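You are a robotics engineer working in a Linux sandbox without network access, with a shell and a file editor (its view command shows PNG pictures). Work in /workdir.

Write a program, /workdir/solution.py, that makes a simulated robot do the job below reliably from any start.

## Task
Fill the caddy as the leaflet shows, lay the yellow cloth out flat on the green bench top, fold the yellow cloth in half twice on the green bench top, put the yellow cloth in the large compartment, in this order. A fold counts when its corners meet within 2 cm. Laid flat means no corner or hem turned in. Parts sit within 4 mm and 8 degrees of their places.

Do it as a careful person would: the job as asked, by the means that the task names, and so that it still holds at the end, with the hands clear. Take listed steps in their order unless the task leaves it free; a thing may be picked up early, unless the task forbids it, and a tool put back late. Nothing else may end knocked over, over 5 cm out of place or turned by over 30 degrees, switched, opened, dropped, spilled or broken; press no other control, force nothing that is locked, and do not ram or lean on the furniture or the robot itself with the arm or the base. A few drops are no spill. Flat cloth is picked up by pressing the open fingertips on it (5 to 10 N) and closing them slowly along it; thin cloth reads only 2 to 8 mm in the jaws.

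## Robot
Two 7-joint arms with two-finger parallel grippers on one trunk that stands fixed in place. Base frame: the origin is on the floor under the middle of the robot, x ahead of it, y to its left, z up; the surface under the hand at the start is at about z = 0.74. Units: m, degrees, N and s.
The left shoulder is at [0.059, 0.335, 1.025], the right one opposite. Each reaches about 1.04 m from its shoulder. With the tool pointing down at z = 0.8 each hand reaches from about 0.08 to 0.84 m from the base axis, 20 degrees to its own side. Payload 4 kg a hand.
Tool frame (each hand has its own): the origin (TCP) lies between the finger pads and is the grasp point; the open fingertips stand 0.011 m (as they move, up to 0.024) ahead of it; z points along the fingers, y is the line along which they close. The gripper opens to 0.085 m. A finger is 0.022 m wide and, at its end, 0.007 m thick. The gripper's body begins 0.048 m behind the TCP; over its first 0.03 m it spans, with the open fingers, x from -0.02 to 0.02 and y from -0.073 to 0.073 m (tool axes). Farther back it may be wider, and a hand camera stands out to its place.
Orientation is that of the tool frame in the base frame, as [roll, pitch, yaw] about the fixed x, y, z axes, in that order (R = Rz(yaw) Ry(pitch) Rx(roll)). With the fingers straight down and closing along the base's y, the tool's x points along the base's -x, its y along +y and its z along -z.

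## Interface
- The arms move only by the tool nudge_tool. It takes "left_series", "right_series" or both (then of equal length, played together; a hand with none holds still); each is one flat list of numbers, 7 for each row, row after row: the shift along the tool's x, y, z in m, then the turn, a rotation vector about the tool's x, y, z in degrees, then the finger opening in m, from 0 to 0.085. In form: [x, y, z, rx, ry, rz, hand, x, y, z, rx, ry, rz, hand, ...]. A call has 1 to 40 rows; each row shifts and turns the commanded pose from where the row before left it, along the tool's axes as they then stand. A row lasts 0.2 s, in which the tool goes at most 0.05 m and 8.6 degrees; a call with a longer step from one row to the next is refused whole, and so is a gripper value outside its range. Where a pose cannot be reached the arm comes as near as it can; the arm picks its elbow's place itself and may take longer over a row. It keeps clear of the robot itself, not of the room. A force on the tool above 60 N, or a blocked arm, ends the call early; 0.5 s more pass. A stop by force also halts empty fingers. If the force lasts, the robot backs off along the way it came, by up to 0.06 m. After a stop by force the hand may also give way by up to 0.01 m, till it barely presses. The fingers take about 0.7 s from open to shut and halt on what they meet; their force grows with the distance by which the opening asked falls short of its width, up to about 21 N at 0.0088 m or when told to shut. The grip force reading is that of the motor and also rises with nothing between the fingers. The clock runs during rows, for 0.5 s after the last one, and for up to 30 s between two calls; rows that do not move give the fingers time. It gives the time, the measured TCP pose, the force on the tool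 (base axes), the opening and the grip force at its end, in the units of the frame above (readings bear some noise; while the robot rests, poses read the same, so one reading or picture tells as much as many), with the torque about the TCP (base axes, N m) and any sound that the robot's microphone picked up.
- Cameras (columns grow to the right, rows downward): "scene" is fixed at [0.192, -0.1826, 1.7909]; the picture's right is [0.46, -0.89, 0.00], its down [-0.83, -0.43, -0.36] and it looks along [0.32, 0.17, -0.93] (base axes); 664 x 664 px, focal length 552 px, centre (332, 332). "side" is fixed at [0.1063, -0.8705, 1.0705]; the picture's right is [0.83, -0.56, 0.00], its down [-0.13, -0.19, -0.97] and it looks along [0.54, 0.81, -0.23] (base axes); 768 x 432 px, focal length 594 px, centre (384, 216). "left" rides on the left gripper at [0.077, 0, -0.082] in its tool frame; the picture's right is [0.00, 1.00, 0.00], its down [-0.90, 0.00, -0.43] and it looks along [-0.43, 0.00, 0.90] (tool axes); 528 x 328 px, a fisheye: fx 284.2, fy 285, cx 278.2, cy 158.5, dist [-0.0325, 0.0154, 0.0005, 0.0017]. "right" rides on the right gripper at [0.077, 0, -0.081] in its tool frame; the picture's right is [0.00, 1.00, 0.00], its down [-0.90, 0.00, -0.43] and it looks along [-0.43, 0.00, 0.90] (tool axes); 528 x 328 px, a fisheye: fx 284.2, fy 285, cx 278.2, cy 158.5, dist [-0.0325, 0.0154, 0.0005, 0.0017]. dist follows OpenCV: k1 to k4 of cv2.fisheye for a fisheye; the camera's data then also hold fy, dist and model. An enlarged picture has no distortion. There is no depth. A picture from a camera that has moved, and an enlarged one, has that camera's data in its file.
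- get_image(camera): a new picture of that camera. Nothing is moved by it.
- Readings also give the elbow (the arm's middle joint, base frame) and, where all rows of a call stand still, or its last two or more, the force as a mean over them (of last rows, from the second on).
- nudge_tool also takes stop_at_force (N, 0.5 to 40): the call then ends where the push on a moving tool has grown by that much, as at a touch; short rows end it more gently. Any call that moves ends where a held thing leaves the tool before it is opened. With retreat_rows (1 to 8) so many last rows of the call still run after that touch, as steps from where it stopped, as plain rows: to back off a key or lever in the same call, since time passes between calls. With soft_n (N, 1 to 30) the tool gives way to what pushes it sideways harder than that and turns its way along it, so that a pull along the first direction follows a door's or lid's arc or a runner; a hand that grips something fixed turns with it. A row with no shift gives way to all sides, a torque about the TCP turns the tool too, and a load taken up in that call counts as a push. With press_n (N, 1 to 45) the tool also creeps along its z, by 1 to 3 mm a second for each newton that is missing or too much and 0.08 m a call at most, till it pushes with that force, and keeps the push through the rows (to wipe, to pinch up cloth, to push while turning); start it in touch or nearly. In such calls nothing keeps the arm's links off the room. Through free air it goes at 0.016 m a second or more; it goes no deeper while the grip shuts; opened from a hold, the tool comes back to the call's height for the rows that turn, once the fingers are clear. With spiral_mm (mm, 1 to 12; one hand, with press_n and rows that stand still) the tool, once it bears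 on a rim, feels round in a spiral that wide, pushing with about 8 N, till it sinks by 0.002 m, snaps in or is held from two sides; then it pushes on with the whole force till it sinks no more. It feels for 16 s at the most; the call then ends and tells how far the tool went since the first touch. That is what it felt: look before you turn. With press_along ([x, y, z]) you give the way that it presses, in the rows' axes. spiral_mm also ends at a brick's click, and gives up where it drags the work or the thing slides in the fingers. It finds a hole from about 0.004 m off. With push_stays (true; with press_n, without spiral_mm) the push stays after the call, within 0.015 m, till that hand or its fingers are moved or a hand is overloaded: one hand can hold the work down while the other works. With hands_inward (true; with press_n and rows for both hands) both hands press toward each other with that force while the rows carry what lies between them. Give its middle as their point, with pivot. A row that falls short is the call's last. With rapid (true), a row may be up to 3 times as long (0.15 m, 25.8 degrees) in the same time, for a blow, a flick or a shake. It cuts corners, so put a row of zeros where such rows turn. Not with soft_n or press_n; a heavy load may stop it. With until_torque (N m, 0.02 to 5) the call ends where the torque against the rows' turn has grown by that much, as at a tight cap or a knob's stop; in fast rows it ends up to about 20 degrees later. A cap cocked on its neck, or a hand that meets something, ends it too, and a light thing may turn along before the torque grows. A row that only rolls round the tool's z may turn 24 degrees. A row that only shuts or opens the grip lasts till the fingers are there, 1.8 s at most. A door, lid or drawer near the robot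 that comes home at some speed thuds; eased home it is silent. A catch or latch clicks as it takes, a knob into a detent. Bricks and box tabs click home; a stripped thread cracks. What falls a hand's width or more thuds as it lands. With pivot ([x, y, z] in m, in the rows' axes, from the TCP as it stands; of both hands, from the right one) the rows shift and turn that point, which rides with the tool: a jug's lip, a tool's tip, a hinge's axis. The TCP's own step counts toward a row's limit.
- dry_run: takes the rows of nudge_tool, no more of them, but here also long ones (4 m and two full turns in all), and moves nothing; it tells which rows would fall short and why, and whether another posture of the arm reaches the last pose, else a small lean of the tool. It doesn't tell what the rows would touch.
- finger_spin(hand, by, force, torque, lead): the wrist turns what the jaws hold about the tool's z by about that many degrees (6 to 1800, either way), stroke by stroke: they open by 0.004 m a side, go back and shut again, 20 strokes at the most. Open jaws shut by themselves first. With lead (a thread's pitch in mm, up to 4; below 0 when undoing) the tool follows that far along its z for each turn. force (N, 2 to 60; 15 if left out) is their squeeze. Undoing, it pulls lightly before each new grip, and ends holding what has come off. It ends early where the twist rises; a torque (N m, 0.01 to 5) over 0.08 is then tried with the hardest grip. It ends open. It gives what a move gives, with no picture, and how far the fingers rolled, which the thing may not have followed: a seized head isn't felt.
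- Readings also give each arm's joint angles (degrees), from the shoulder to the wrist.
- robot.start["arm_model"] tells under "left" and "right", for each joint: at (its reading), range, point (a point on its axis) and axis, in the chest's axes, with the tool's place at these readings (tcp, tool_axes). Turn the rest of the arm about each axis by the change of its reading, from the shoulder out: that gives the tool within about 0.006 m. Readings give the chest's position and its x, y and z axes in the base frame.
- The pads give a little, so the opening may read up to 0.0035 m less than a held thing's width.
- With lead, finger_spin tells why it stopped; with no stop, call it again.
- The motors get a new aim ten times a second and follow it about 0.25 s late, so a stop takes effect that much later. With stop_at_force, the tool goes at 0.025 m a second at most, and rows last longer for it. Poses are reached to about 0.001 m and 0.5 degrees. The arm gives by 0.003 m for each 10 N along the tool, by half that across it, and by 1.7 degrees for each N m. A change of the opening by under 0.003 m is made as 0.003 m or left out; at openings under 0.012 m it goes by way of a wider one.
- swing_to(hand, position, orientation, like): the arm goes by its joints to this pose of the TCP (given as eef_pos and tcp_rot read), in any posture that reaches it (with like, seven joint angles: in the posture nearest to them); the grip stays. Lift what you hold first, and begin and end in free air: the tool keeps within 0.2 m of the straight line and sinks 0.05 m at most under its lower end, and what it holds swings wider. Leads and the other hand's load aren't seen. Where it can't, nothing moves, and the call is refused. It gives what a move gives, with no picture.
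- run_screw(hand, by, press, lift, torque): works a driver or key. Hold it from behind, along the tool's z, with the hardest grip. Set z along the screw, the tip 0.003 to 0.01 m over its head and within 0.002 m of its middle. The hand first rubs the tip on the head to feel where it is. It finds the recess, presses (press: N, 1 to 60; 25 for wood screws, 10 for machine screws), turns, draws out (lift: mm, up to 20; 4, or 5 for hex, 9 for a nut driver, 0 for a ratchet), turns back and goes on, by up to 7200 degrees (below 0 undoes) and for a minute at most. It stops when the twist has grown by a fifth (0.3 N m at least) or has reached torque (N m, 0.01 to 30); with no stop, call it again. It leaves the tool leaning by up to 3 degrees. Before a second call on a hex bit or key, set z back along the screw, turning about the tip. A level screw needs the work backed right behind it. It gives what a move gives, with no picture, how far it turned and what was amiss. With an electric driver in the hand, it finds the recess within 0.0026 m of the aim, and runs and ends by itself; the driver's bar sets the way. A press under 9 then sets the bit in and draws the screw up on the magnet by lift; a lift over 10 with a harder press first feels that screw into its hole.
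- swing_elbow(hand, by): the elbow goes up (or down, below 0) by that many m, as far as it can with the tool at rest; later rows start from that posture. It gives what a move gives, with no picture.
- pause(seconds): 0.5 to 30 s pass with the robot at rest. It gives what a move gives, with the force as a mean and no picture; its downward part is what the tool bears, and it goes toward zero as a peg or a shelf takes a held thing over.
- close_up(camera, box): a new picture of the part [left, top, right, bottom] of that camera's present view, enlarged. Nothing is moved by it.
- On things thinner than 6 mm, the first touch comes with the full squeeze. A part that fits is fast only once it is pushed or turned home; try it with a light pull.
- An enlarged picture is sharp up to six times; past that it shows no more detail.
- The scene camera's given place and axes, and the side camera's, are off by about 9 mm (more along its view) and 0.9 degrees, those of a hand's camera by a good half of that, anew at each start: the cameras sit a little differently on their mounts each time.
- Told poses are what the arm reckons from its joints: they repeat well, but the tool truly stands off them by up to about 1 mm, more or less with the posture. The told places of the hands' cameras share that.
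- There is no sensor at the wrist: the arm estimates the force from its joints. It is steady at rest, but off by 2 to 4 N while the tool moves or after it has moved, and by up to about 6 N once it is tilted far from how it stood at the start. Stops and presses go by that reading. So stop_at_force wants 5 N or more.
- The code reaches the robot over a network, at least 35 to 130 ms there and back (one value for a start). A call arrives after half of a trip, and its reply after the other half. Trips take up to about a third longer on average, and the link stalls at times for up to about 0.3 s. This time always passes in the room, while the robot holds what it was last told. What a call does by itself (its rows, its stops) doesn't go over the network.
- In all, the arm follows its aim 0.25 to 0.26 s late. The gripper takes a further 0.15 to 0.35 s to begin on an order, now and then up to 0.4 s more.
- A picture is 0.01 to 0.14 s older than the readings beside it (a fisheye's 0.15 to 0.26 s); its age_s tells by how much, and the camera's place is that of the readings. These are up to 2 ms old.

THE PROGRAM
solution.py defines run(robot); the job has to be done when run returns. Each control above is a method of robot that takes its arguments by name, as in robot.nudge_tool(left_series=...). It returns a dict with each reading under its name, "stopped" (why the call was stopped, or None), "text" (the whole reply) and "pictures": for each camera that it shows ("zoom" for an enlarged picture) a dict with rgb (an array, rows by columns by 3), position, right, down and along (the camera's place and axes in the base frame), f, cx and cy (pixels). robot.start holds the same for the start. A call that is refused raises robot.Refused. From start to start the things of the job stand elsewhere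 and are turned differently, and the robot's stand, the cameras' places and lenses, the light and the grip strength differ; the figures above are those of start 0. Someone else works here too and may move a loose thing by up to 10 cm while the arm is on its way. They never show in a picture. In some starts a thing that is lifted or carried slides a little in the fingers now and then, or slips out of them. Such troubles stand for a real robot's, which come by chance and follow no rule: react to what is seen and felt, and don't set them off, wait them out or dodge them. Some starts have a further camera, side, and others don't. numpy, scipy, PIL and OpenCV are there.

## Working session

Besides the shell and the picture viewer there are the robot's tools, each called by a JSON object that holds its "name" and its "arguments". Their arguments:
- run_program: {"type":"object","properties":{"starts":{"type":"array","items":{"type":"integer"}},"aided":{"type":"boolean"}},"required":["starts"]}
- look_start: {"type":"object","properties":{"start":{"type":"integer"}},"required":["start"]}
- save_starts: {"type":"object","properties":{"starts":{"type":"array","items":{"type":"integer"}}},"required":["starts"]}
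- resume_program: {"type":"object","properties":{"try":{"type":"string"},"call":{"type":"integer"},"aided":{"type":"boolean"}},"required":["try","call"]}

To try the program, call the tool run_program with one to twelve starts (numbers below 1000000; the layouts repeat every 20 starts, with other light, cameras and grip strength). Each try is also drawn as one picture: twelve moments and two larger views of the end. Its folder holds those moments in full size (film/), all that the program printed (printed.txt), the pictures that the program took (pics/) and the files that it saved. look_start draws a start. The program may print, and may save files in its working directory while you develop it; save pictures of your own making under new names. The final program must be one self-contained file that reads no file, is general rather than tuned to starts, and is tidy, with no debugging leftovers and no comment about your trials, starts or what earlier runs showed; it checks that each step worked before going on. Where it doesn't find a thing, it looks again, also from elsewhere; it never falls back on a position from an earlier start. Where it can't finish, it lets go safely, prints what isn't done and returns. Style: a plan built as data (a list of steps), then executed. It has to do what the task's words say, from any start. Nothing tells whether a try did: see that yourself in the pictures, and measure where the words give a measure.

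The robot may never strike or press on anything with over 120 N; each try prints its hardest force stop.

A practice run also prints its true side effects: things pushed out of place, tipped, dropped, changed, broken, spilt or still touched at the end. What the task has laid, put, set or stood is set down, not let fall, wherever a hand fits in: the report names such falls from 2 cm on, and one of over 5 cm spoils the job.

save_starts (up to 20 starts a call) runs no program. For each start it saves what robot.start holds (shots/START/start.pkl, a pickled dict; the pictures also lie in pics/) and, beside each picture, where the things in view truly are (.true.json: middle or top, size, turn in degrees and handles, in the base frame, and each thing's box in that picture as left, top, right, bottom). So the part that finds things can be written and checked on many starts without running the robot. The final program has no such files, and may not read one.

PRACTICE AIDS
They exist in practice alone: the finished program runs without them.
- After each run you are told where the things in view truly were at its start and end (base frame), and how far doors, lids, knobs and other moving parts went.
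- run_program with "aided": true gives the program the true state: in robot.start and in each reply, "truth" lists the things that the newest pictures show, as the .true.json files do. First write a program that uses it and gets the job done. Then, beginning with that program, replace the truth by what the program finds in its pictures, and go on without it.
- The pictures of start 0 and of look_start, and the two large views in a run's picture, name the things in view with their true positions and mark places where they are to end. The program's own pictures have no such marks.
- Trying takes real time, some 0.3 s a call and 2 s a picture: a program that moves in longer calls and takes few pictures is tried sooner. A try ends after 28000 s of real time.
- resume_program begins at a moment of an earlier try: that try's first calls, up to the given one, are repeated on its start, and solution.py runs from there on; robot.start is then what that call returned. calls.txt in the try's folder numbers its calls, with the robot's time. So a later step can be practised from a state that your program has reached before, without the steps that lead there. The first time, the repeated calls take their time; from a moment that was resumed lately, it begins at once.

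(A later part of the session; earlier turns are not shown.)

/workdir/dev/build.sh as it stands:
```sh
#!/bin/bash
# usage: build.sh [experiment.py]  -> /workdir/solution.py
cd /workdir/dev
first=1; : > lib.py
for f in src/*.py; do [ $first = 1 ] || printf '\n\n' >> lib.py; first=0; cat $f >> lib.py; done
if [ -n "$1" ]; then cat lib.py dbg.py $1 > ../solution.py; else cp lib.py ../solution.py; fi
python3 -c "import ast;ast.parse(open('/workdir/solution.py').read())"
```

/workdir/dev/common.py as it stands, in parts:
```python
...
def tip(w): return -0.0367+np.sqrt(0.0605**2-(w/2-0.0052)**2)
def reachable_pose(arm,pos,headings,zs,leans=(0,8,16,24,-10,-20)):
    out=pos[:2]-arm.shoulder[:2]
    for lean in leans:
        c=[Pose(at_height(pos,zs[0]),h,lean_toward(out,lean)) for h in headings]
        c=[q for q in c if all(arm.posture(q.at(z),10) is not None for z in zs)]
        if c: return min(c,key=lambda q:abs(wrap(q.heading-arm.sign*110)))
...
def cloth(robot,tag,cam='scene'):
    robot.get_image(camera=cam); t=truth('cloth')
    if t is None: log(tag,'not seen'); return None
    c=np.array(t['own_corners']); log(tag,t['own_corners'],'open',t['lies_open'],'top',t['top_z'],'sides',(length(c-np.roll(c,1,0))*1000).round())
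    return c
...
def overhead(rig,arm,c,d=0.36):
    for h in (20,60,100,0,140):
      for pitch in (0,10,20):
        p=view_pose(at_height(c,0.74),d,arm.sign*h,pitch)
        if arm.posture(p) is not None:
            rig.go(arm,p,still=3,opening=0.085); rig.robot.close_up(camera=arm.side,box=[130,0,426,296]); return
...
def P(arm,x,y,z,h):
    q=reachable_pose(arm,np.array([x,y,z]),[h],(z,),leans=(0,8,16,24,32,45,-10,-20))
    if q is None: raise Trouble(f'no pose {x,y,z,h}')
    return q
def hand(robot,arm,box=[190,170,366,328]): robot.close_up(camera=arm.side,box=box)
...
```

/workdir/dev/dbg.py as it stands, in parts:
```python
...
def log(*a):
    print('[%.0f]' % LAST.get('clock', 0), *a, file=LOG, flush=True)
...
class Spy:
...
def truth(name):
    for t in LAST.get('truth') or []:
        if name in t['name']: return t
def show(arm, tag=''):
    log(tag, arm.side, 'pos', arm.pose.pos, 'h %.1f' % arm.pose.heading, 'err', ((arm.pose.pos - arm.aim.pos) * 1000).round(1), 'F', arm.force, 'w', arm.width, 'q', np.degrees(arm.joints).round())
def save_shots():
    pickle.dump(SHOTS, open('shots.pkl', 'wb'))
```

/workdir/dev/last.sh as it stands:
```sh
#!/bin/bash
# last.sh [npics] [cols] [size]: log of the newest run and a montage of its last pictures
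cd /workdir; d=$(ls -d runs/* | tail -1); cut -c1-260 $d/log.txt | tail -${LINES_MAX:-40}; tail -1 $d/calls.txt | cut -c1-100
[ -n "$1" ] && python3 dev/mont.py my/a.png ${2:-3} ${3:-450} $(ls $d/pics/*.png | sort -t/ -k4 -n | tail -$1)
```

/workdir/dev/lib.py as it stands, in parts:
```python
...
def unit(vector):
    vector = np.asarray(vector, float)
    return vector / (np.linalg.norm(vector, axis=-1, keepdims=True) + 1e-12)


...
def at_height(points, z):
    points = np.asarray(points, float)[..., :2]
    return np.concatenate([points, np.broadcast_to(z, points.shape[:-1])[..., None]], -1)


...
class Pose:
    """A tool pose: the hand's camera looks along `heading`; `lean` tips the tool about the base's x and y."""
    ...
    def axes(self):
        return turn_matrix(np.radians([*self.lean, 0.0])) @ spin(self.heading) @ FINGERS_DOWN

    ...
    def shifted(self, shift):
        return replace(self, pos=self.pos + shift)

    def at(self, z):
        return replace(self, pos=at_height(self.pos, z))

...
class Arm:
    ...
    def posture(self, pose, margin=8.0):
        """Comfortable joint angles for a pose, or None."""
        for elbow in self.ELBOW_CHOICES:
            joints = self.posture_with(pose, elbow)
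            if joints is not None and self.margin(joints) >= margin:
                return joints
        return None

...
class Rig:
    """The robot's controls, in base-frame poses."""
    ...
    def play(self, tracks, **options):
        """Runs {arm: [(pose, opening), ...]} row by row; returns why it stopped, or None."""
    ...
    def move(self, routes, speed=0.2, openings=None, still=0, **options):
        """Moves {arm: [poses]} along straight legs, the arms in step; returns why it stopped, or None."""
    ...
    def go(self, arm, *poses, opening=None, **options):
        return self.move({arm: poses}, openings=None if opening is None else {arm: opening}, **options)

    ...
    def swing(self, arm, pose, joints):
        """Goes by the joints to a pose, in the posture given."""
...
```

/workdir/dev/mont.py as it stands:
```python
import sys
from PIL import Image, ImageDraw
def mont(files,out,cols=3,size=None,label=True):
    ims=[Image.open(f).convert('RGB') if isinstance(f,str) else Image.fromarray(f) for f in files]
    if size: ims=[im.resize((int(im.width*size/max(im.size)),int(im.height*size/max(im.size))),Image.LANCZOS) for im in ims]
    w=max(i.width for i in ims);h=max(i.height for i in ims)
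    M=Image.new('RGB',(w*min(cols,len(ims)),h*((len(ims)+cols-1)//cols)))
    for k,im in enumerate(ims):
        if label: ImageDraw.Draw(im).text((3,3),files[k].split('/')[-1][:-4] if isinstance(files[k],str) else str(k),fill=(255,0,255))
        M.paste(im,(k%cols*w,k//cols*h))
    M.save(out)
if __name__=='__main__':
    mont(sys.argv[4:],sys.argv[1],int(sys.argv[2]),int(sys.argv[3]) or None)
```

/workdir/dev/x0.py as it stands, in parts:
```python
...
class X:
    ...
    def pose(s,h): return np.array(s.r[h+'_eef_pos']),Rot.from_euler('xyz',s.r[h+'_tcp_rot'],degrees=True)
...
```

View /workdir/start0/pics/000_scene.png

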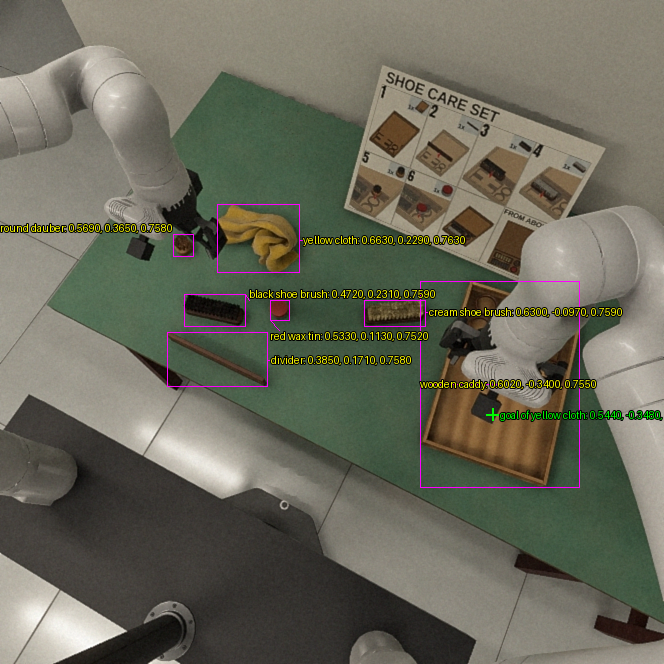

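```bash
cd /workdir; cat dev/common.py > dev/e6.py; cat >> dev/e6.py <<'EOF'
def run(robot):
  robot=Spy(robot); rig=Rig(robot); L,R=rig.left,rig.right
  try:
    L.opening=R.opening=0.03
    show(L);show(R)
    rig.move({a:[a.aim.shifted([-0.012,a.sign*0.012,0.025]),Pose(a.aim.pos+[0.02,a.sign*0.06,0.12],a.aim.heading)] for a in (L,R)})
    rig.go(R,Pose(np.array([0.45,-0.25,0.98]),-110))
    C=cloth(robot,'laid'); overhead(rig,L,C.mean(0),0.40)
    robot.close_up(camera='side',box=[130,130,350,280])
  finally: save_shots()
EOF
dev/build.sh e6.py
```

```text
(no output)
```

{"name": "resume_program", "arguments": {"try": "030_start0", "call": 113, "aided": true}}

```text
start 0: the program crashed; ended at 231 s after 0 calls; force stops 0; side effects: caddy brush black on the floor; caddy dauber on the floor; caddy tin on the floor; polish cloth is still touched; picture: runs/031_start0/film.png
truly, at the start (base frame, m): wooden caddy middle [0.602, -0.34, 0.755], turned 97.0 degrees; divider middle [0.385, 0.171, 0.758], turned -89.0 degrees; cream shoe brush middle [0.63, -0.097, 0.759], turned 122.0 degrees; black shoe brush middle [0.472, 0.231, 0.759], turned -76.0 degrees; round dauber middle [0.569, 0.365, 0.758], turned 64.0 degrees; red wax tin middle [0.533, 0.113, 0.752], turned -120.0 degrees; yellow cloth middle [0.663, 0.229, 0.763], its own corners [[0.652, 0.242, 0.741], [0.665, 0.139, 0.741], [0.658, 0.328, 0.757], [0.635, 0.34, 0.741]], 21% lying open; green bench top top [0.68, -0.1, 0.74], turned -90.0 degrees; large compartment top [0.544, -0.348, 0.746], turned 97.0 degrees
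truly, at the end (base frame, m): wooden caddy middle [0.602, -0.34, 0.755], turned 97.0 degrees; divider middle [0.396, 0.332, 0.744], turned -90.0 degrees; cream shoe brush middle [0.631, -0.097, 0.759], turned 121.0 degrees; round dauber middle [0.271, 0.933, 0.017], turned 158.0 degrees; red wax tin middle [0.287, 0.566, 0.012], turned -48.0 degrees; yellow cloth middle [0.484, 0.111, 0.745], its own corners [[0.415, 0.238, 0.749], [0.454, 0.211, 0.756], [0.462, -0.011, 0.766], [0.436, -0.037, 0.75]], 50% lying open; green bench top top [0.68, -0.1, 0.74], turned -90.0 degrees; large compartment top [0.544, -0.348, 0.746], turned 97.0 degrees
Traceback (most recent call last):
  File "solution.py", line 522, in run
    rig.move({a:[a.aim.shifted([-0.012,a.sign*0.012,0.025]),Pose(a.aim.pos+[0.02,a.sign*0.06,0.12],a.aim.heading)] for a in (L,R)})
    ~~~~~~~~^^^^^^^^^^^^^^^^^^^^^^^^^^^^^^^^^^^^^^^^^^^^^^^^^^^^^^^^^^^^^^^^^^^^^^^^^^^^^^^^^^^^^^^^^^^^^^^^^^^^^^^^^^^^^^^^^^^^^^^
  File "solution.py", line 285, in move
    raise Trouble(f"the {arm.side} arm cannot reach {np.round(goal.pos, 3)}")
<run_path>.Trouble: the left arm cannot reach [0.423 0.23  0.8  ]
```

```bash
cd /workdir; dev/last.sh 2 2 600
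```

```text
[230]  left pos [0.435  0.2182 0.7751] h 48.8 err [0. 0. 0.] F [0.81 2.31 0.71] w 0.0304 q [ -8.  39. -14. 142.  25. -25. 105.]
[230]  right pos [ 0.4502 -0.0174  0.7739] h -39.3 err [0. 0. 0.] F [-0.57  0.32 -0.01] w 0.0295 q [ 16.  43. -18. 123.  26. -10.  87.]
113 230.5 s nudge_toolls: cannot access 'runs/031_start0/pics/*.png': No such file or directory
Traceback (most recent call last):
  File "/workdir/dev/mont.py", line 13, in <module>
    mont(sys.argv[4:],sys.argv[1],int(sys.argv[2]),int(sys.argv[3]) or None)
    ~~~~^^^^^^^^^^^^^^^^^^^^^^^^^^^^^^^^^^^^^^^^^^^^^^^^^^^^^^^^^^^^^^^^^^^^
  File "/workdir/dev/mont.py", line 6, in mont
    w=max(i.width for i in ims);h=max(i.height for i in ims)
ValueError: max() iterable argument is empty
```

View /workdir/my/a.png

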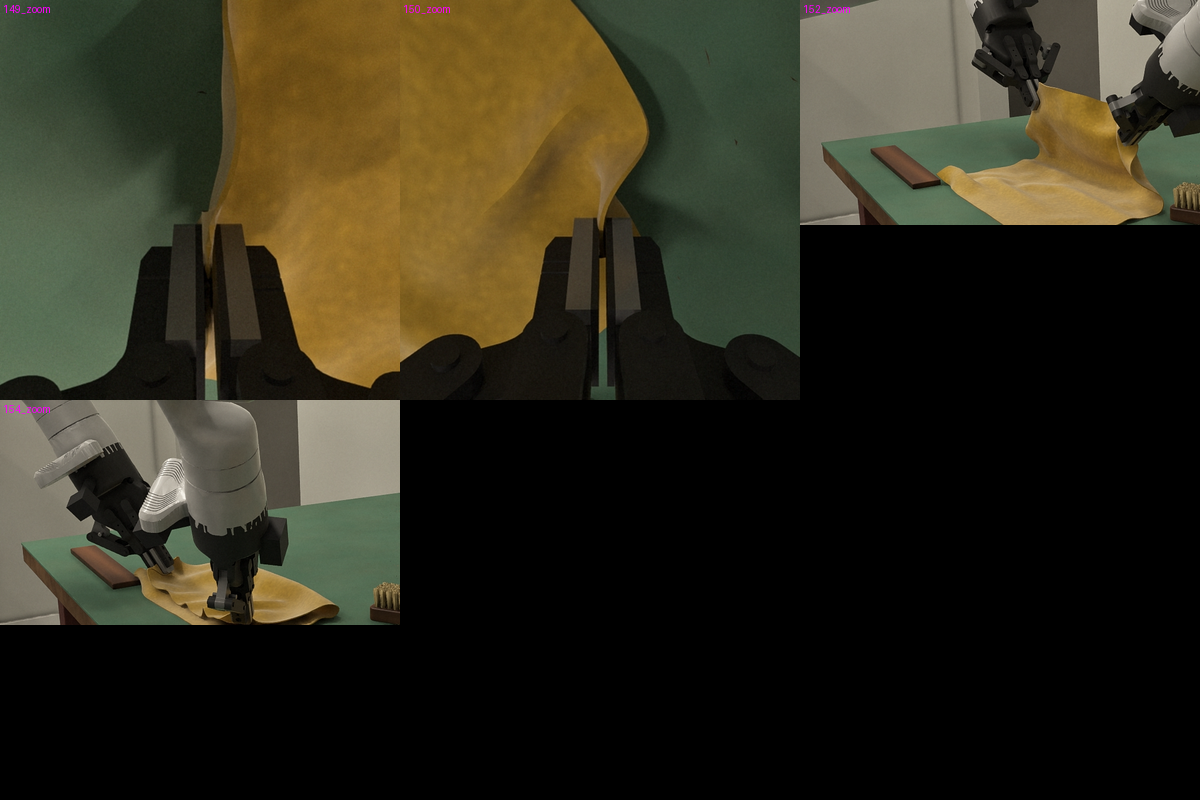

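```bash
cd /workdir; sed -i 's/rig.move({a:\[a.aim.shifted(\[-0.012,a.sign\*0.012,0.025\]),Pose/rig.move({a:[Pose(a.aim.pos+[0.0,a.sign*0.012,0.035],a.aim.heading,a.aim.lean*0.4),Pose/' dev/e6.py; dev/build.sh e6.py
```

```text
(no output)
```

{"name": "resume_program", "arguments": {"try": "030_start0", "call": 113, "aided": true}}

```text
start 0: the program ran to its end; ended at 238 s after 6 calls; force stops 0; side effects: caddy brush black on the floor; caddy dauber on the floor; caddy tin on the floor; picture: runs/032_start0/film.png
truly, at the start (base frame, m): wooden caddy middle [0.602, -0.34, 0.755], turned 97.0 degrees; divider middle [0.385, 0.171, 0.758], turned -89.0 degrees; cream shoe brush middle [0.63, -0.097, 0.759], turned 122.0 degrees; black shoe brush middle [0.472, 0.231, 0.759], turned -76.0 degrees; round dauber middle [0.569, 0.365, 0.758], turned 64.0 degrees; red wax tin middle [0.533, 0.113, 0.752], turned -120.0 degrees; yellow cloth middle [0.663, 0.229, 0.763], its own corners [[0.652, 0.242, 0.741], [0.665, 0.139, 0.741], [0.658, 0.328, 0.757], [0.635, 0.34, 0.741]], 21% lying open; green bench top top [0.68, -0.1, 0.74], turned -90.0 degrees; large compartment top [0.544, -0.348, 0.746], turned 97.0 degrees
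truly, at the end (base frame, m): wooden caddy middle [0.602, -0.34, 0.755], turned 97.0 degrees; divider middle [0.395, 0.332, 0.744], turned -90.0 degrees; cream shoe brush middle [0.631, -0.097, 0.759], turned 121.0 degrees; round dauber middle [0.271, 0.933, 0.017], turned 158.0 degrees; red wax tin middle [0.287, 0.566, 0.012], turned -48.0 degrees; yellow cloth middle [0.484, 0.111, 0.744], its own corners [[0.415, 0.237, 0.748], [0.451, 0.216, 0.758], [0.437, -0.023, 0.743], [0.436, -0.037, 0.75]], 50% lying open; green bench top top [0.68, -0.1, 0.74], turned -90.0 degrees; large compartment top [0.544, -0.348, 0.746], turned 97.0 degrees
```

```bash
cd /workdir; dev/last.sh 2 2 600
```

```text
[230]  left pos [0.435  0.2182 0.7751] h 48.8 err [0. 0. 0.] F [0.81 2.31 0.71] w 0.0304 q [ -8.  39. -14. 142.  25. -25. 105.]
[230]  right pos [ 0.4502 -0.0174  0.7739] h -39.3 err [0. 0. 0.] F [-0.57  0.32 -0.01] w 0.0295 q [ 16.  43. -18. 123.  26. -10.  87.]
[236] laid [[0.415, 0.237, 0.748], [0.451, 0.216, 0.758], [0.437, -0.023, 0.743], [0.436, -0.037, 0.75]] open 0.5 top 0.758 sides [275.  43. 240.  16.]
119 238.4 s close_up
```

View /workdir/my/a.png

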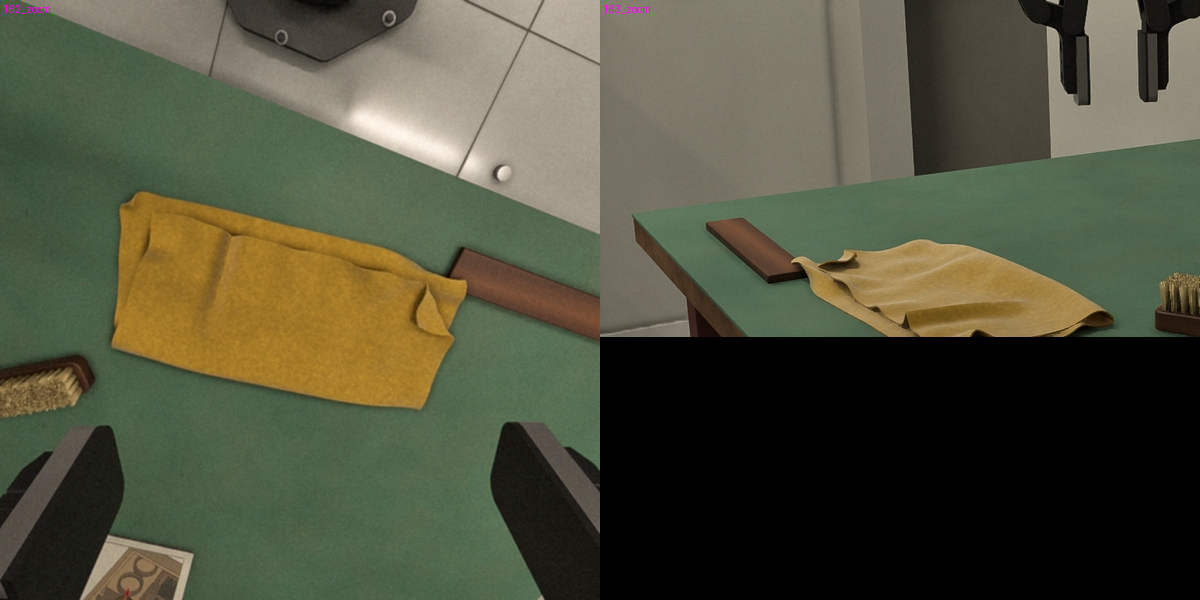

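```bash
cd /workdir; cat >> dev/common.py <<'EOF'
def level(arm,d,z):
    """upright pose over the present fingertip spot"""
    t=arm.aim.pos+arm.aim.axes[:,2]*0.0236
    return Pose(at_height(t,z+0.0236),arm.aim.heading)
def unroll(rig,outs,z=0.746,zs=0.749,op=0.05,sweep=0.05):
    qs={a:level(a,outs[a],z) for a in outs}
    rig.move({a:[q] for a,q in qs.items()},speed=0.1,still=1)
    for a in outs: show(a,'down')
    ws=list(np.linspace(0.012,op,4))+[op,op]; lag=[0.002,0.002]+ws[:-2]
    rig.play({a:[(qs[a].shifted(at_height(outs[a]*v/2,tip(v)-0.0236)),w) for w,v in zip(ws,lag)] for a in outs})
    for a in outs: show(a,'open')
    yield
    rig.move({a:[a.aim.shifted([0,0,zs-z]),a.aim.shifted(at_height(outs[a]*sweep,zs-z))] for a in outs},speed=0.08)
    yield
    rig.move({a:[a.aim.shifted([0,0,0.05])] for a in outs})
EOF
cat dev/common.py > dev/e6.py; cat >> dev/e6.py <<'EOF'
def run(robot):
  robot=Spy(robot); rig=Rig(robot); L,R=rig.left,rig.right
  try:
    L.opening=R.opening=0.0
    outs={a:unit(a.pose.axes[:2,1])*-np.sign(a.pose.axes[0,1]) for a in (L,R)}; log(outs.values())
    for _ in unroll(rig,outs):
        hand(robot,L,[170,70,386,286]);hand(robot,R,[170,70,386,286]); log(truth('cloth')['own_corners'])
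    rig.go(R,Pose(np.array([0.45,-0.25,0.98]),-110))
    C=cloth(robot,'laid'); overhead(rig,L,C.mean(0),0.40)
    robot.close_up(camera='side',box=[130,130,350,280])
  finally: save_shots()
EOF
dev/build.sh e6.py
```

```text
(no output)
```

{"name": "resume_program", "arguments": {"try": "030_start0", "call": 112, "aided": true}}

```text
start 0: the program ran to its end; ended at 242 s after 13 calls; force stops 0; side effects: caddy brush black on the floor; caddy dauber on the floor; caddy tin on the floor; picture: runs/033_start0/film.png
truly, at the start (base frame, m): wooden caddy middle [0.602, -0.34, 0.755], turned 97.0 degrees; divider middle [0.385, 0.171, 0.758], turned -89.0 degrees; cream shoe brush middle [0.63, -0.097, 0.759], turned 122.0 degrees; black shoe brush middle [0.472, 0.231, 0.759], turned -76.0 degrees; round dauber middle [0.569, 0.365, 0.758], turned 64.0 degrees; red wax tin middle [0.533, 0.113, 0.752], turned -120.0 degrees; yellow cloth middle [0.663, 0.229, 0.763], its own corners [[0.652, 0.242, 0.741], [0.665, 0.139, 0.741], [0.658, 0.328, 0.757], [0.635, 0.34, 0.741]], 21% lying open; green bench top top [0.68, -0.1, 0.74], turned -90.0 degrees; large compartment top [0.544, -0.348, 0.746], turned 97.0 degrees
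truly, at the end (base frame, m): wooden caddy middle [0.602, -0.34, 0.755], turned 97.0 degrees; divider middle [0.387, 0.336, 0.744], turned -94.0 degrees; cream shoe brush middle [0.631, -0.097, 0.759], turned 121.0 degrees; round dauber middle [0.271, 0.933, 0.017], turned 158.0 degrees; red wax tin middle [0.287, 0.566, 0.012], turned -48.0 degrees; yellow cloth middle [0.434, 0.175, 0.745], its own corners [[0.322, 0.282, 0.732], [0.385, 0.27, 0.765], [0.417, 0.036, 0.743], [0.411, 0.015, 0.752]], 51% lying open; green bench top top [0.68, -0.1, 0.74], turned -90.0 degrees; large compartment top [0.544, -0.348, 0.746], turned 97.0 degrees
```

```bash
cd /workdir; dev/last.sh 7 4 400
```

```text
[229] dict_values([array([-0.7536,  0.6574]), array([-0.6575, -0.7534])])
[231] down left pos [0.4441 0.2096 0.7693] h 48.9 err [ 0.2 -0.9 -0.3] F [-0.3  0.7  0.9] w 0.0024 q [  8.  39. -13. 114.  17.  29.  98.]
[231] down right pos [ 0.4557 -0.007   0.7706] h -39.2 err [-0.2  0.2  1. ] F [0.4 1.  1.4] w 0.0016 q [ 31.  47. -13.  93.  15.  42.  90.]
[233] open left pos [0.4261 0.2267 0.768 ] h 48.9 err [ 1.  -0.3  1.5] F [ 2.2 -1.2  4.9] w 0.0516 q [  6.  37. -13. 119.  18.  26.  98.]
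[233] open right pos [ 0.4398 -0.0268  0.7661] h -39.2 err [ 0.4 -0.8 -0.4] F [-0.3  1.1  0.7] w 0.0504 q [ 30.  45. -13.  98.  15.  38.  89.]
[233] [[0.36, 0.253, 0.746], [0.431, 0.228, 0.749], [0.442, -0.003, 0.743], [0.433, -0.023, 0.752]]
[235] [[0.322, 0.284, 0.732], [0.392, 0.264, 0.758], [0.417, 0.036, 0.743], [0.411, 0.015, 0.752]]
[239] laid [[0.322, 0.282, 0.732], [0.385, 0.27, 0.765], [0.417, 0.036, 0.743], [0.411, 0.015, 0.752]] open 0.51 top 0.765 sides [282.  72. 237.  24.]
125 242.0 s close_up
```

View /workdir/my/a.png

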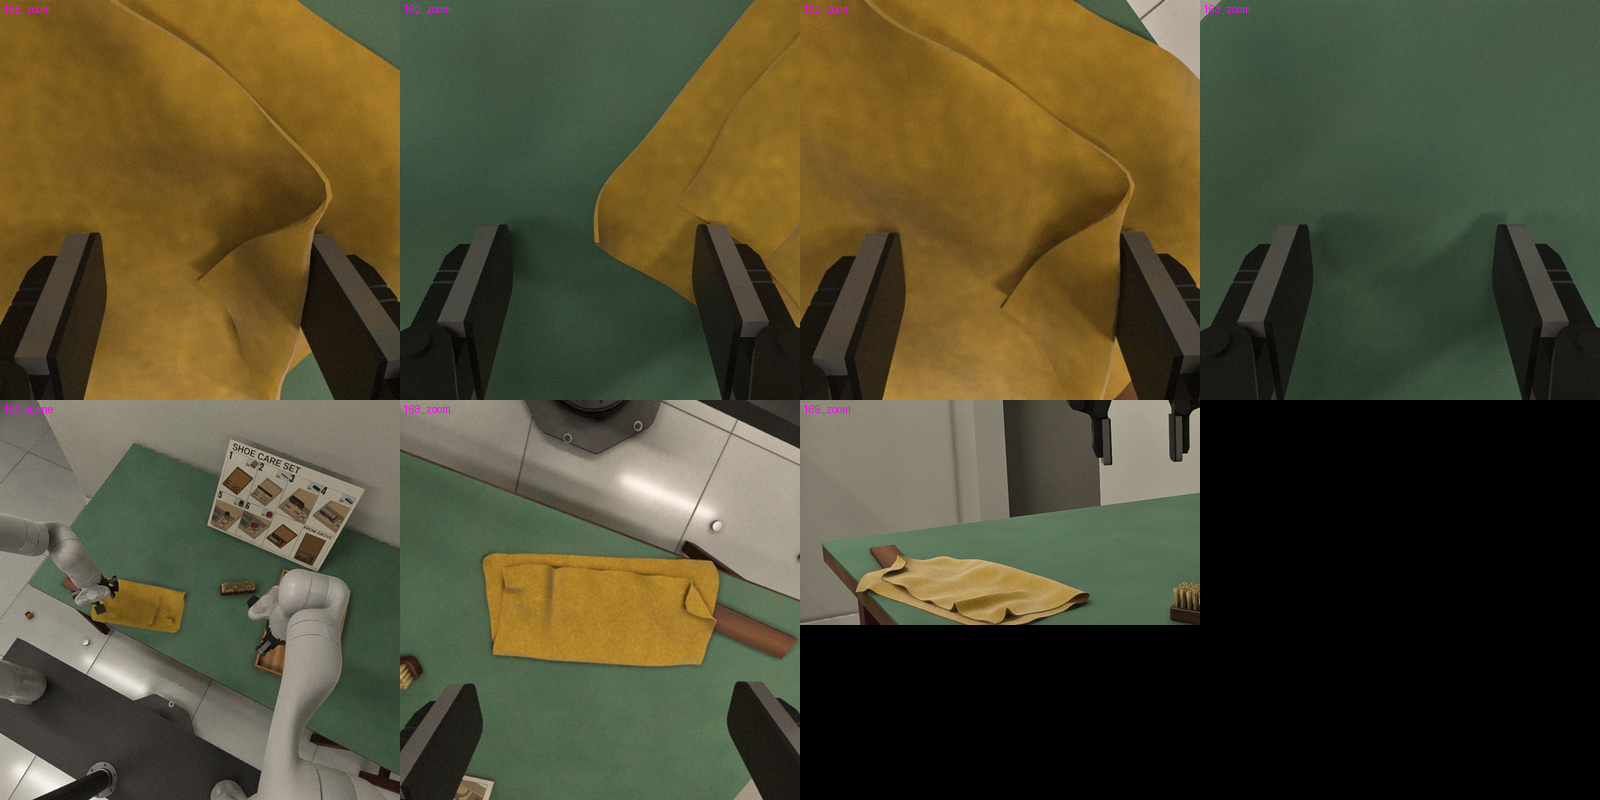

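```bash
cd /workdir
cat dev/common.py > dev/e6.py; cat >> dev/e6.py <<'EOF'
def run(robot):
  robot=Spy(robot); rig=Rig(robot); L,R=rig.left,rig.right
  t0=time.time()
  try:
    T={t['name']:t for t in robot.start['truth']}
    t=T['yellow cloth']; log(t); c=np.array(t['centre'])
    q=reachable_pose(L,c,[90,60,120],(0.76,0.9))
    rig.swing(L,q.at(0.92),L.posture(q.at(0.92)))
    rig.go(L,q.at(0.80),opening=0.06)
    rig.play({L:[(q.at(0.775),0.06)]*5+[(q.at(0.775),w) for w in np.linspace(0.06,0,8)]},press_n=8); show(L)
    log(time.time()-t0)
    rig.go(L,q.at(0.9),P(L,0.55,0.2,1.1,90),still=5); cloth(robot,'up')
    rig.go(L,P(L,0.55,0.35,1.1,90),P(L,0.55,0.2,1.1,90),still=5); cloth(robot,'up')
    log(time.time()-t0)
  finally: save_shots()
EOF
dev/build.sh e6.py
```

```text
(no output)
```

{"name": "run_program", "arguments": {"starts": [1,2,3,4], "aided": true}}

```text
start 1: the program ran to its end; ended at 25 s after 7 calls; force stops 0; side effects: polish cloth is still touched; picture: runs/034_start1/film.png
truly, at the start (base frame, m): wooden caddy middle [0.545, -0.225, 0.755], turned -17.0 degrees; divider middle [0.344, 0.277, 0.758], turned -97.0 degrees; cream shoe brush middle [0.54, 0.05, 0.759], turned 87.0 degrees; black shoe brush middle [0.375, 0.109, 0.759], turned 164.0 degrees; round dauber middle [0.487, 0.207, 0.758], turned 11.0 degrees; red wax tin middle [0.355, 0.504, 0.752], turned -139.0 degrees; yellow cloth middle [0.608, 0.293, 0.762], its own corners [[0.59, 0.291, 0.741], [0.63, 0.202, 0.742], [0.544, 0.363, 0.753], [0.584, 0.399, 0.742]], 18% lying open; green bench top top [0.63, 0.0, 0.74], turned -90.0 degrees; large compartment top [0.562, -0.168, 0.746], turned -17.0 degrees; shoe care set leaflet middle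 [0.824, 0.038, 0.873], turned -88.0 degrees
truly, at the end (base frame, m): wooden caddy middle [0.545, -0.225, 0.755], turned -17.0 degrees; divider middle [0.344, 0.277, 0.758], turned -97.0 degrees; cream shoe brush middle [0.54, 0.05, 0.759], turned 87.0 degrees; black shoe brush middle [0.375, 0.109, 0.759], turned 164.0 degrees; round dauber middle [0.487, 0.207, 0.758], turned 11.0 degrees; red wax tin middle [0.355, 0.504, 0.752], turned -139.0 degrees; yellow cloth middle [0.546, 0.196, 1.074], its own corners [[0.551, 0.206, 1.071], [0.521, 0.096, 1.005], [0.537, 0.288, 1.068], [0.507, 0.236, 1.015]], 12% lying open; green bench top top [0.63, 0.0, 0.74], turned -90.0 degrees; large compartment top [0.562, -0.168, 0.746], turned -17.0 degrees; shoe care set leaflet middle [0.824, 0.038, 0.873], turned -88.0 degrees

start 2: the program ran to its end; ended at 22 s after 7 calls; force stops 0; side effects: polish cloth is still touched; picture: runs/034_start2/film.png
truly, at the start (base frame, m): wooden caddy middle [0.426, -0.245, 0.755], turned 64.0 degrees; divider middle [0.369, 0.212, 0.758], turned -70.0 degrees; cream shoe brush middle [0.225, 0.081, 0.759], turned -91.0 degrees; black shoe brush middle [0.323, 0.056, 0.759], turned -178.0 degrees; round dauber middle [0.47, 0.406, 0.758], turned -27.0 degrees; red wax tin middle [0.275, 0.501, 0.752], turned 153.0 degrees; yellow cloth middle [0.497, 0.269, 0.757], its own corners [[0.524, 0.267, 0.741], [0.511, 0.145, 0.746], [0.447, 0.297, 0.753], [0.546, 0.389, 0.741]], 22% lying open; green bench top top [0.53, 0.0, 0.74], turned -90.0 degrees; large compartment top [0.373, -0.219, 0.746], turned 64.0 degrees; shoe care set leaflet middle [0.753, -0.013, 0.873], turned -91.0 degrees
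truly, at the end (base frame, m): wooden caddy middle [0.426, -0.245, 0.755], turned 64.0 degrees; divider middle [0.369, 0.212, 0.758], turned -70.0 degrees; cream shoe brush middle [0.225, 0.081, 0.759], turned -91.0 degrees; black shoe brush middle [0.323, 0.056, 0.759], turned -178.0 degrees; round dauber middle [0.47, 0.406, 0.758], turned -27.0 degrees; red wax tin middle [0.275, 0.501, 0.752], turned 153.0 degrees; yellow cloth middle [0.547, 0.206, 1.045], its own corners [[0.555, 0.187, 0.949], [0.476, 0.132, 1.016], [0.551, 0.254, 1.114], [0.558, 0.263, 0.948]], 13% lying open; green bench top top [0.53, 0.0, 0.74], turned -90.0 degrees; large compartment top [0.373, -0.219, 0.746], turned 64.0 degrees; shoe care set leaflet middle [0.753, -0.013, 0.873], turned -91.0 degrees

start 3: the program ran to its end; ended at 22 s after 7 calls; force stops 0; side effects: polish cloth is still touched; picture: runs/034_start3/film.png
truly, at the start (base frame, m): wooden caddy middle [0.516, -0.3, 0.755], turned 158.0 degrees; divider middle [0.319, 0.284, 0.758], turned -90.0 degrees; cream shoe brush middle [0.546, 0.038, 0.759], turned 131.0 degrees; black shoe brush middle [0.368, -0.038, 0.759], turned -179.0 degrees; round dauber middle [0.454, 0.315, 0.758], turned 78.0 degrees; red wax tin middle [0.361, 0.136, 0.752], turned -157.0 degrees; yellow cloth middle [0.606, 0.237, 0.759], its own corners [[0.608, 0.243, 0.741], [0.596, 0.123, 0.744], [0.642, 0.345, 0.762], [0.615, 0.353, 0.742]], 22% lying open; green bench top top [0.63, 0.0, 0.74], turned -90.0 degrees; large compartment top [0.494, -0.354, 0.746], turned 158.0 degrees
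truly, at the end (base frame, m): wooden caddy middle [0.516, -0.3, 0.755], turned 158.0 degrees; divider middle [0.319, 0.284, 0.758], turned -90.0 degrees; cream shoe brush middle [0.546, 0.038, 0.759], turned 131.0 degrees; black shoe brush middle [0.368, -0.038, 0.759], turned -179.0 degrees; round dauber middle [0.454, 0.315, 0.758], turned 78.0 degrees; red wax tin middle [0.361, 0.136, 0.752], turned -157.0 degrees; yellow cloth middle [0.542, 0.205, 1.058], its own corners [[0.548, 0.206, 1.067], [0.47, 0.145, 1.013], [0.591, 0.275, 1.022], [0.53, 0.283, 0.998]], 12% lying open; green bench top top [0.63, 0.0, 0.74], turned -90.0 degrees; large compartment top [0.494, -0.354, 0.746], turned 158.0 degrees

start 4: the program ran to its end; ended at 27 s after 7 calls; force stops 0; side effects: polish cloth is still touched; picture: runs/034_start4/film.png
truly, at the start (base frame, m): wooden caddy middle [0.527, -0.278, 0.755], turned -108.0 degrees; divider middle [0.335, 0.296, 0.758], turned -75.0 degrees; cream shoe brush middle [0.571, 0.109, 0.759], turned -140.0 degrees; black shoe brush middle [0.465, -0.034, 0.759], turned -154.0 degrees; round dauber middle [0.42, 0.352, 0.758], turned 33.0 degrees; red wax tin middle [0.488, 0.203, 0.752], turned 8.0 degrees; yellow cloth middle [0.638, 0.288, 0.759], its own corners [[0.618, 0.305, 0.741], [0.627, 0.179, 0.743], [0.753, 0.353, 0.749], [0.637, 0.41, 0.742]], 24% lying open; green bench top top [0.63, 0.0, 0.74], turned -90.0 degrees; large compartment top [0.583, -0.297, 0.746], turned -108.0 degrees; shoe care set leaflet middle [0.85, -0.01, 0.873], turned -91.0 degrees
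truly, at the end (base frame, m): wooden caddy middle [0.527, -0.278, 0.755], turned -108.0 degrees; divider middle [0.335, 0.296, 0.758], turned -75.0 degrees; cream shoe brush middle [0.571, 0.109, 0.759], turned -140.0 degrees; black shoe brush middle [0.465, -0.034, 0.759], turned -154.0 degrees; round dauber middle [0.42, 0.352, 0.758], turned 33.0 degrees; red wax tin middle [0.488, 0.203, 0.752], turned 8.0 degrees; yellow cloth middle [0.546, 0.2, 1.059], its own corners [[0.549, 0.23, 1.064], [0.478, 0.14, 1.022], [0.61, 0.187, 0.992], [0.547, 0.256, 1.0]], 15% lying open; green bench top top [0.63, 0.0, 0.74], turned -90.0 degrees; large compartment top [0.583, -0.297, 0.746], turned -108.0 degrees; shoe care set leaflet middle [0.85, -0.01, 0.873], turned -91.0 degrees
```

```bash
cd /workdir; for d in $(ls -d runs/* | tail -4); do echo $d; cut -c1-330 $d/log.txt; stat -c '%y %n' $d/log.txt $d/film.png; done
```

```text
runs/034_start1
[0] {'name': 'yellow cloth', 'centre': [0.608, 0.293, 0.762], 'corners': [[0.559, 0.385, 0.742], [0.576, 0.224, 0.742], [0.647, 0.223, 0.762], [0.62, 0.401, 0.742]], 'top_z': 0.795, 'own_corners': [[0.59, 0.291, 0.741], [0.63, 0.202, 0.742], [0.544, 0.363, 0.753], [0.584, 0.399, 0.742]], 'lies_open': 0.18}
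[17]  left pos [0.6097 0.2918 0.7675] h 119.9 err [0. 0. 0.] F [-0.54 -1.31  7.34] w 0.0083 q [ -9.  53. -24.  83.  25.  48.  38.]
[17] 18.899433851242065
[21] up [[0.551, 0.206, 1.071], [0.521, 0.097, 1.004], [0.537, 0.288, 1.068], [0.507, 0.236, 1.015]] open 0.12 top 1.135 sides [ 77. 131. 202.  80.]
[25] up [[0.551, 0.206, 1.071], [0.521, 0.096, 1.005], [0.537, 0.288, 1.068], [0.507, 0.236, 1.015]] open 0.12 top 1.135 sides [ 77. 132. 203.  80.]
[25] 48.70022010803223
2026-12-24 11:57:42.750134014 +0000 runs/034_start1/log.txt
1970-01-01 00:00:00.000000000 +0000 runs/034_start1/film.png
runs/034_start2
[0] {'name': 'yellow cloth', 'centre': [0.497, 0.269, 0.757], 'corners': [[0.464, 0.183, 0.752], [0.511, 0.145, 0.746], [0.562, 0.378, 0.742], [0.515, 0.407, 0.754]], 'top_z': 0.794, 'own_corners': [[0.524, 0.267, 0.741], [0.511, 0.145, 0.746], [0.447, 0.297, 0.753], [0.546, 0.389, 0.741]], 'lies_open': 0.22}
[14]  left pos [0.4987 0.2691 0.7688] h 120.0 err [0. 0. 0.] F [0.32 0.84 6.56] w 0.012 q [ -5.  43. -20. 107.  25.  34.  30.]
[14] 15.346918821334839
[18] up [[0.556, 0.188, 0.95], [0.477, 0.13, 1.016], [0.551, 0.254, 1.115], [0.557, 0.263, 0.947]] open 0.13 top 1.115 sides [ 75. 118. 175. 168.]
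[22] up [[0.556, 0.187, 0.949], [0.476, 0.132, 1.016], [0.551, 0.254, 1.114], [0.558, 0.263, 0.948]] open 0.13 top 1.114 sides [ 76. 118. 174. 166.]
[22] 37.542043685913086
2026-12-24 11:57:31.214134532 +0000 runs/034_start2/log.txt
1970-01-01 00:00:00.000000000 +0000 runs/034_start2/film.png
runs/034_start3
[0] {'name': 'yellow cloth', 'centre': [0.606, 0.237, 0.759], 'corners': [[0.552, 0.153, 0.762], [0.608, 0.13, 0.744], [0.684, 0.313, 0.746], [0.585, 0.355, 0.741]], 'top_z': 0.805, 'own_corners': [[0.608, 0.243, 0.741], [0.596, 0.123, 0.744], [0.642, 0.345, 0.762], [0.615, 0.353, 0.742]], 'lies_open': 0.22}
[14]  left pos [0.6071 0.2364 0.7698] h 120.0 err [0. 0. 0.] F [ 0.59 -0.32  6.12] w 0.0096 q [ -3.  53. -24.  82.  25.  50.  32.]
[14] 19.608383893966675
[18] up [[0.548, 0.206, 1.067], [0.471, 0.141, 1.014], [0.591, 0.276, 1.023], [0.53, 0.283, 0.998]] open 0.12 top 1.123 sides [105. 114. 181.  66.]
[22] up [[0.548, 0.206, 1.067], [0.47, 0.145, 1.013], [0.591, 0.275, 1.022], [0.53, 0.283, 0.998]] open 0.12 top 1.123 sides [105. 113. 178.  66.]
[22] 46.71774339675903
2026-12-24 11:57:40.442134118 +0000 runs/034_start3/log.txt
1970-01-01 00:00:00.000000000 +0000 runs/034_start3/film.png
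runs/034_start4
[0] {'name': 'yellow cloth', 'centre': [0.638, 0.288, 0.759], 'corners': [[0.587, 0.234, 0.763], [0.627, 0.179, 0.743], [0.753, 0.353, 0.749], [0.607, 0.409, 0.743]], 'top_z': 0.8, 'own_corners': [[0.618, 0.305, 0.741], [0.627, 0.179, 0.743], [0.753, 0.353, 0.749], [0.637, 0.41, 0.742]], 'lies_open': 0.24}
[18]  left pos [0.6392 0.2874 0.7696] h 119.9 err [0. 0. 0.] F [ 0.18 -1.03  6.25] w 0.008 q [ -8.  56. -24.  75.  25.  54.  39.]
[18] 21.227281093597412
[22] up [[0.548, 0.229, 1.064], [0.477, 0.139, 1.023], [0.61, 0.188, 0.992], [0.547, 0.255, 1.0]] open 0.15 top 1.123 sides [ 69. 122. 145.  92.]
[27] up [[0.549, 0.23, 1.064], [0.478, 0.14, 1.021], [0.61, 0.187, 0.992], [0.547, 0.255, 1.0]] open 0.15 top 1.123 sides [ 69. 122. 143.  93.]
[27] 48.758039712905884
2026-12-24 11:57:42.426134029 +0000 runs/034_start4/log.txt
1970-01-01 00:00:00.000000000 +0000 runs/034_start4/film.png
```

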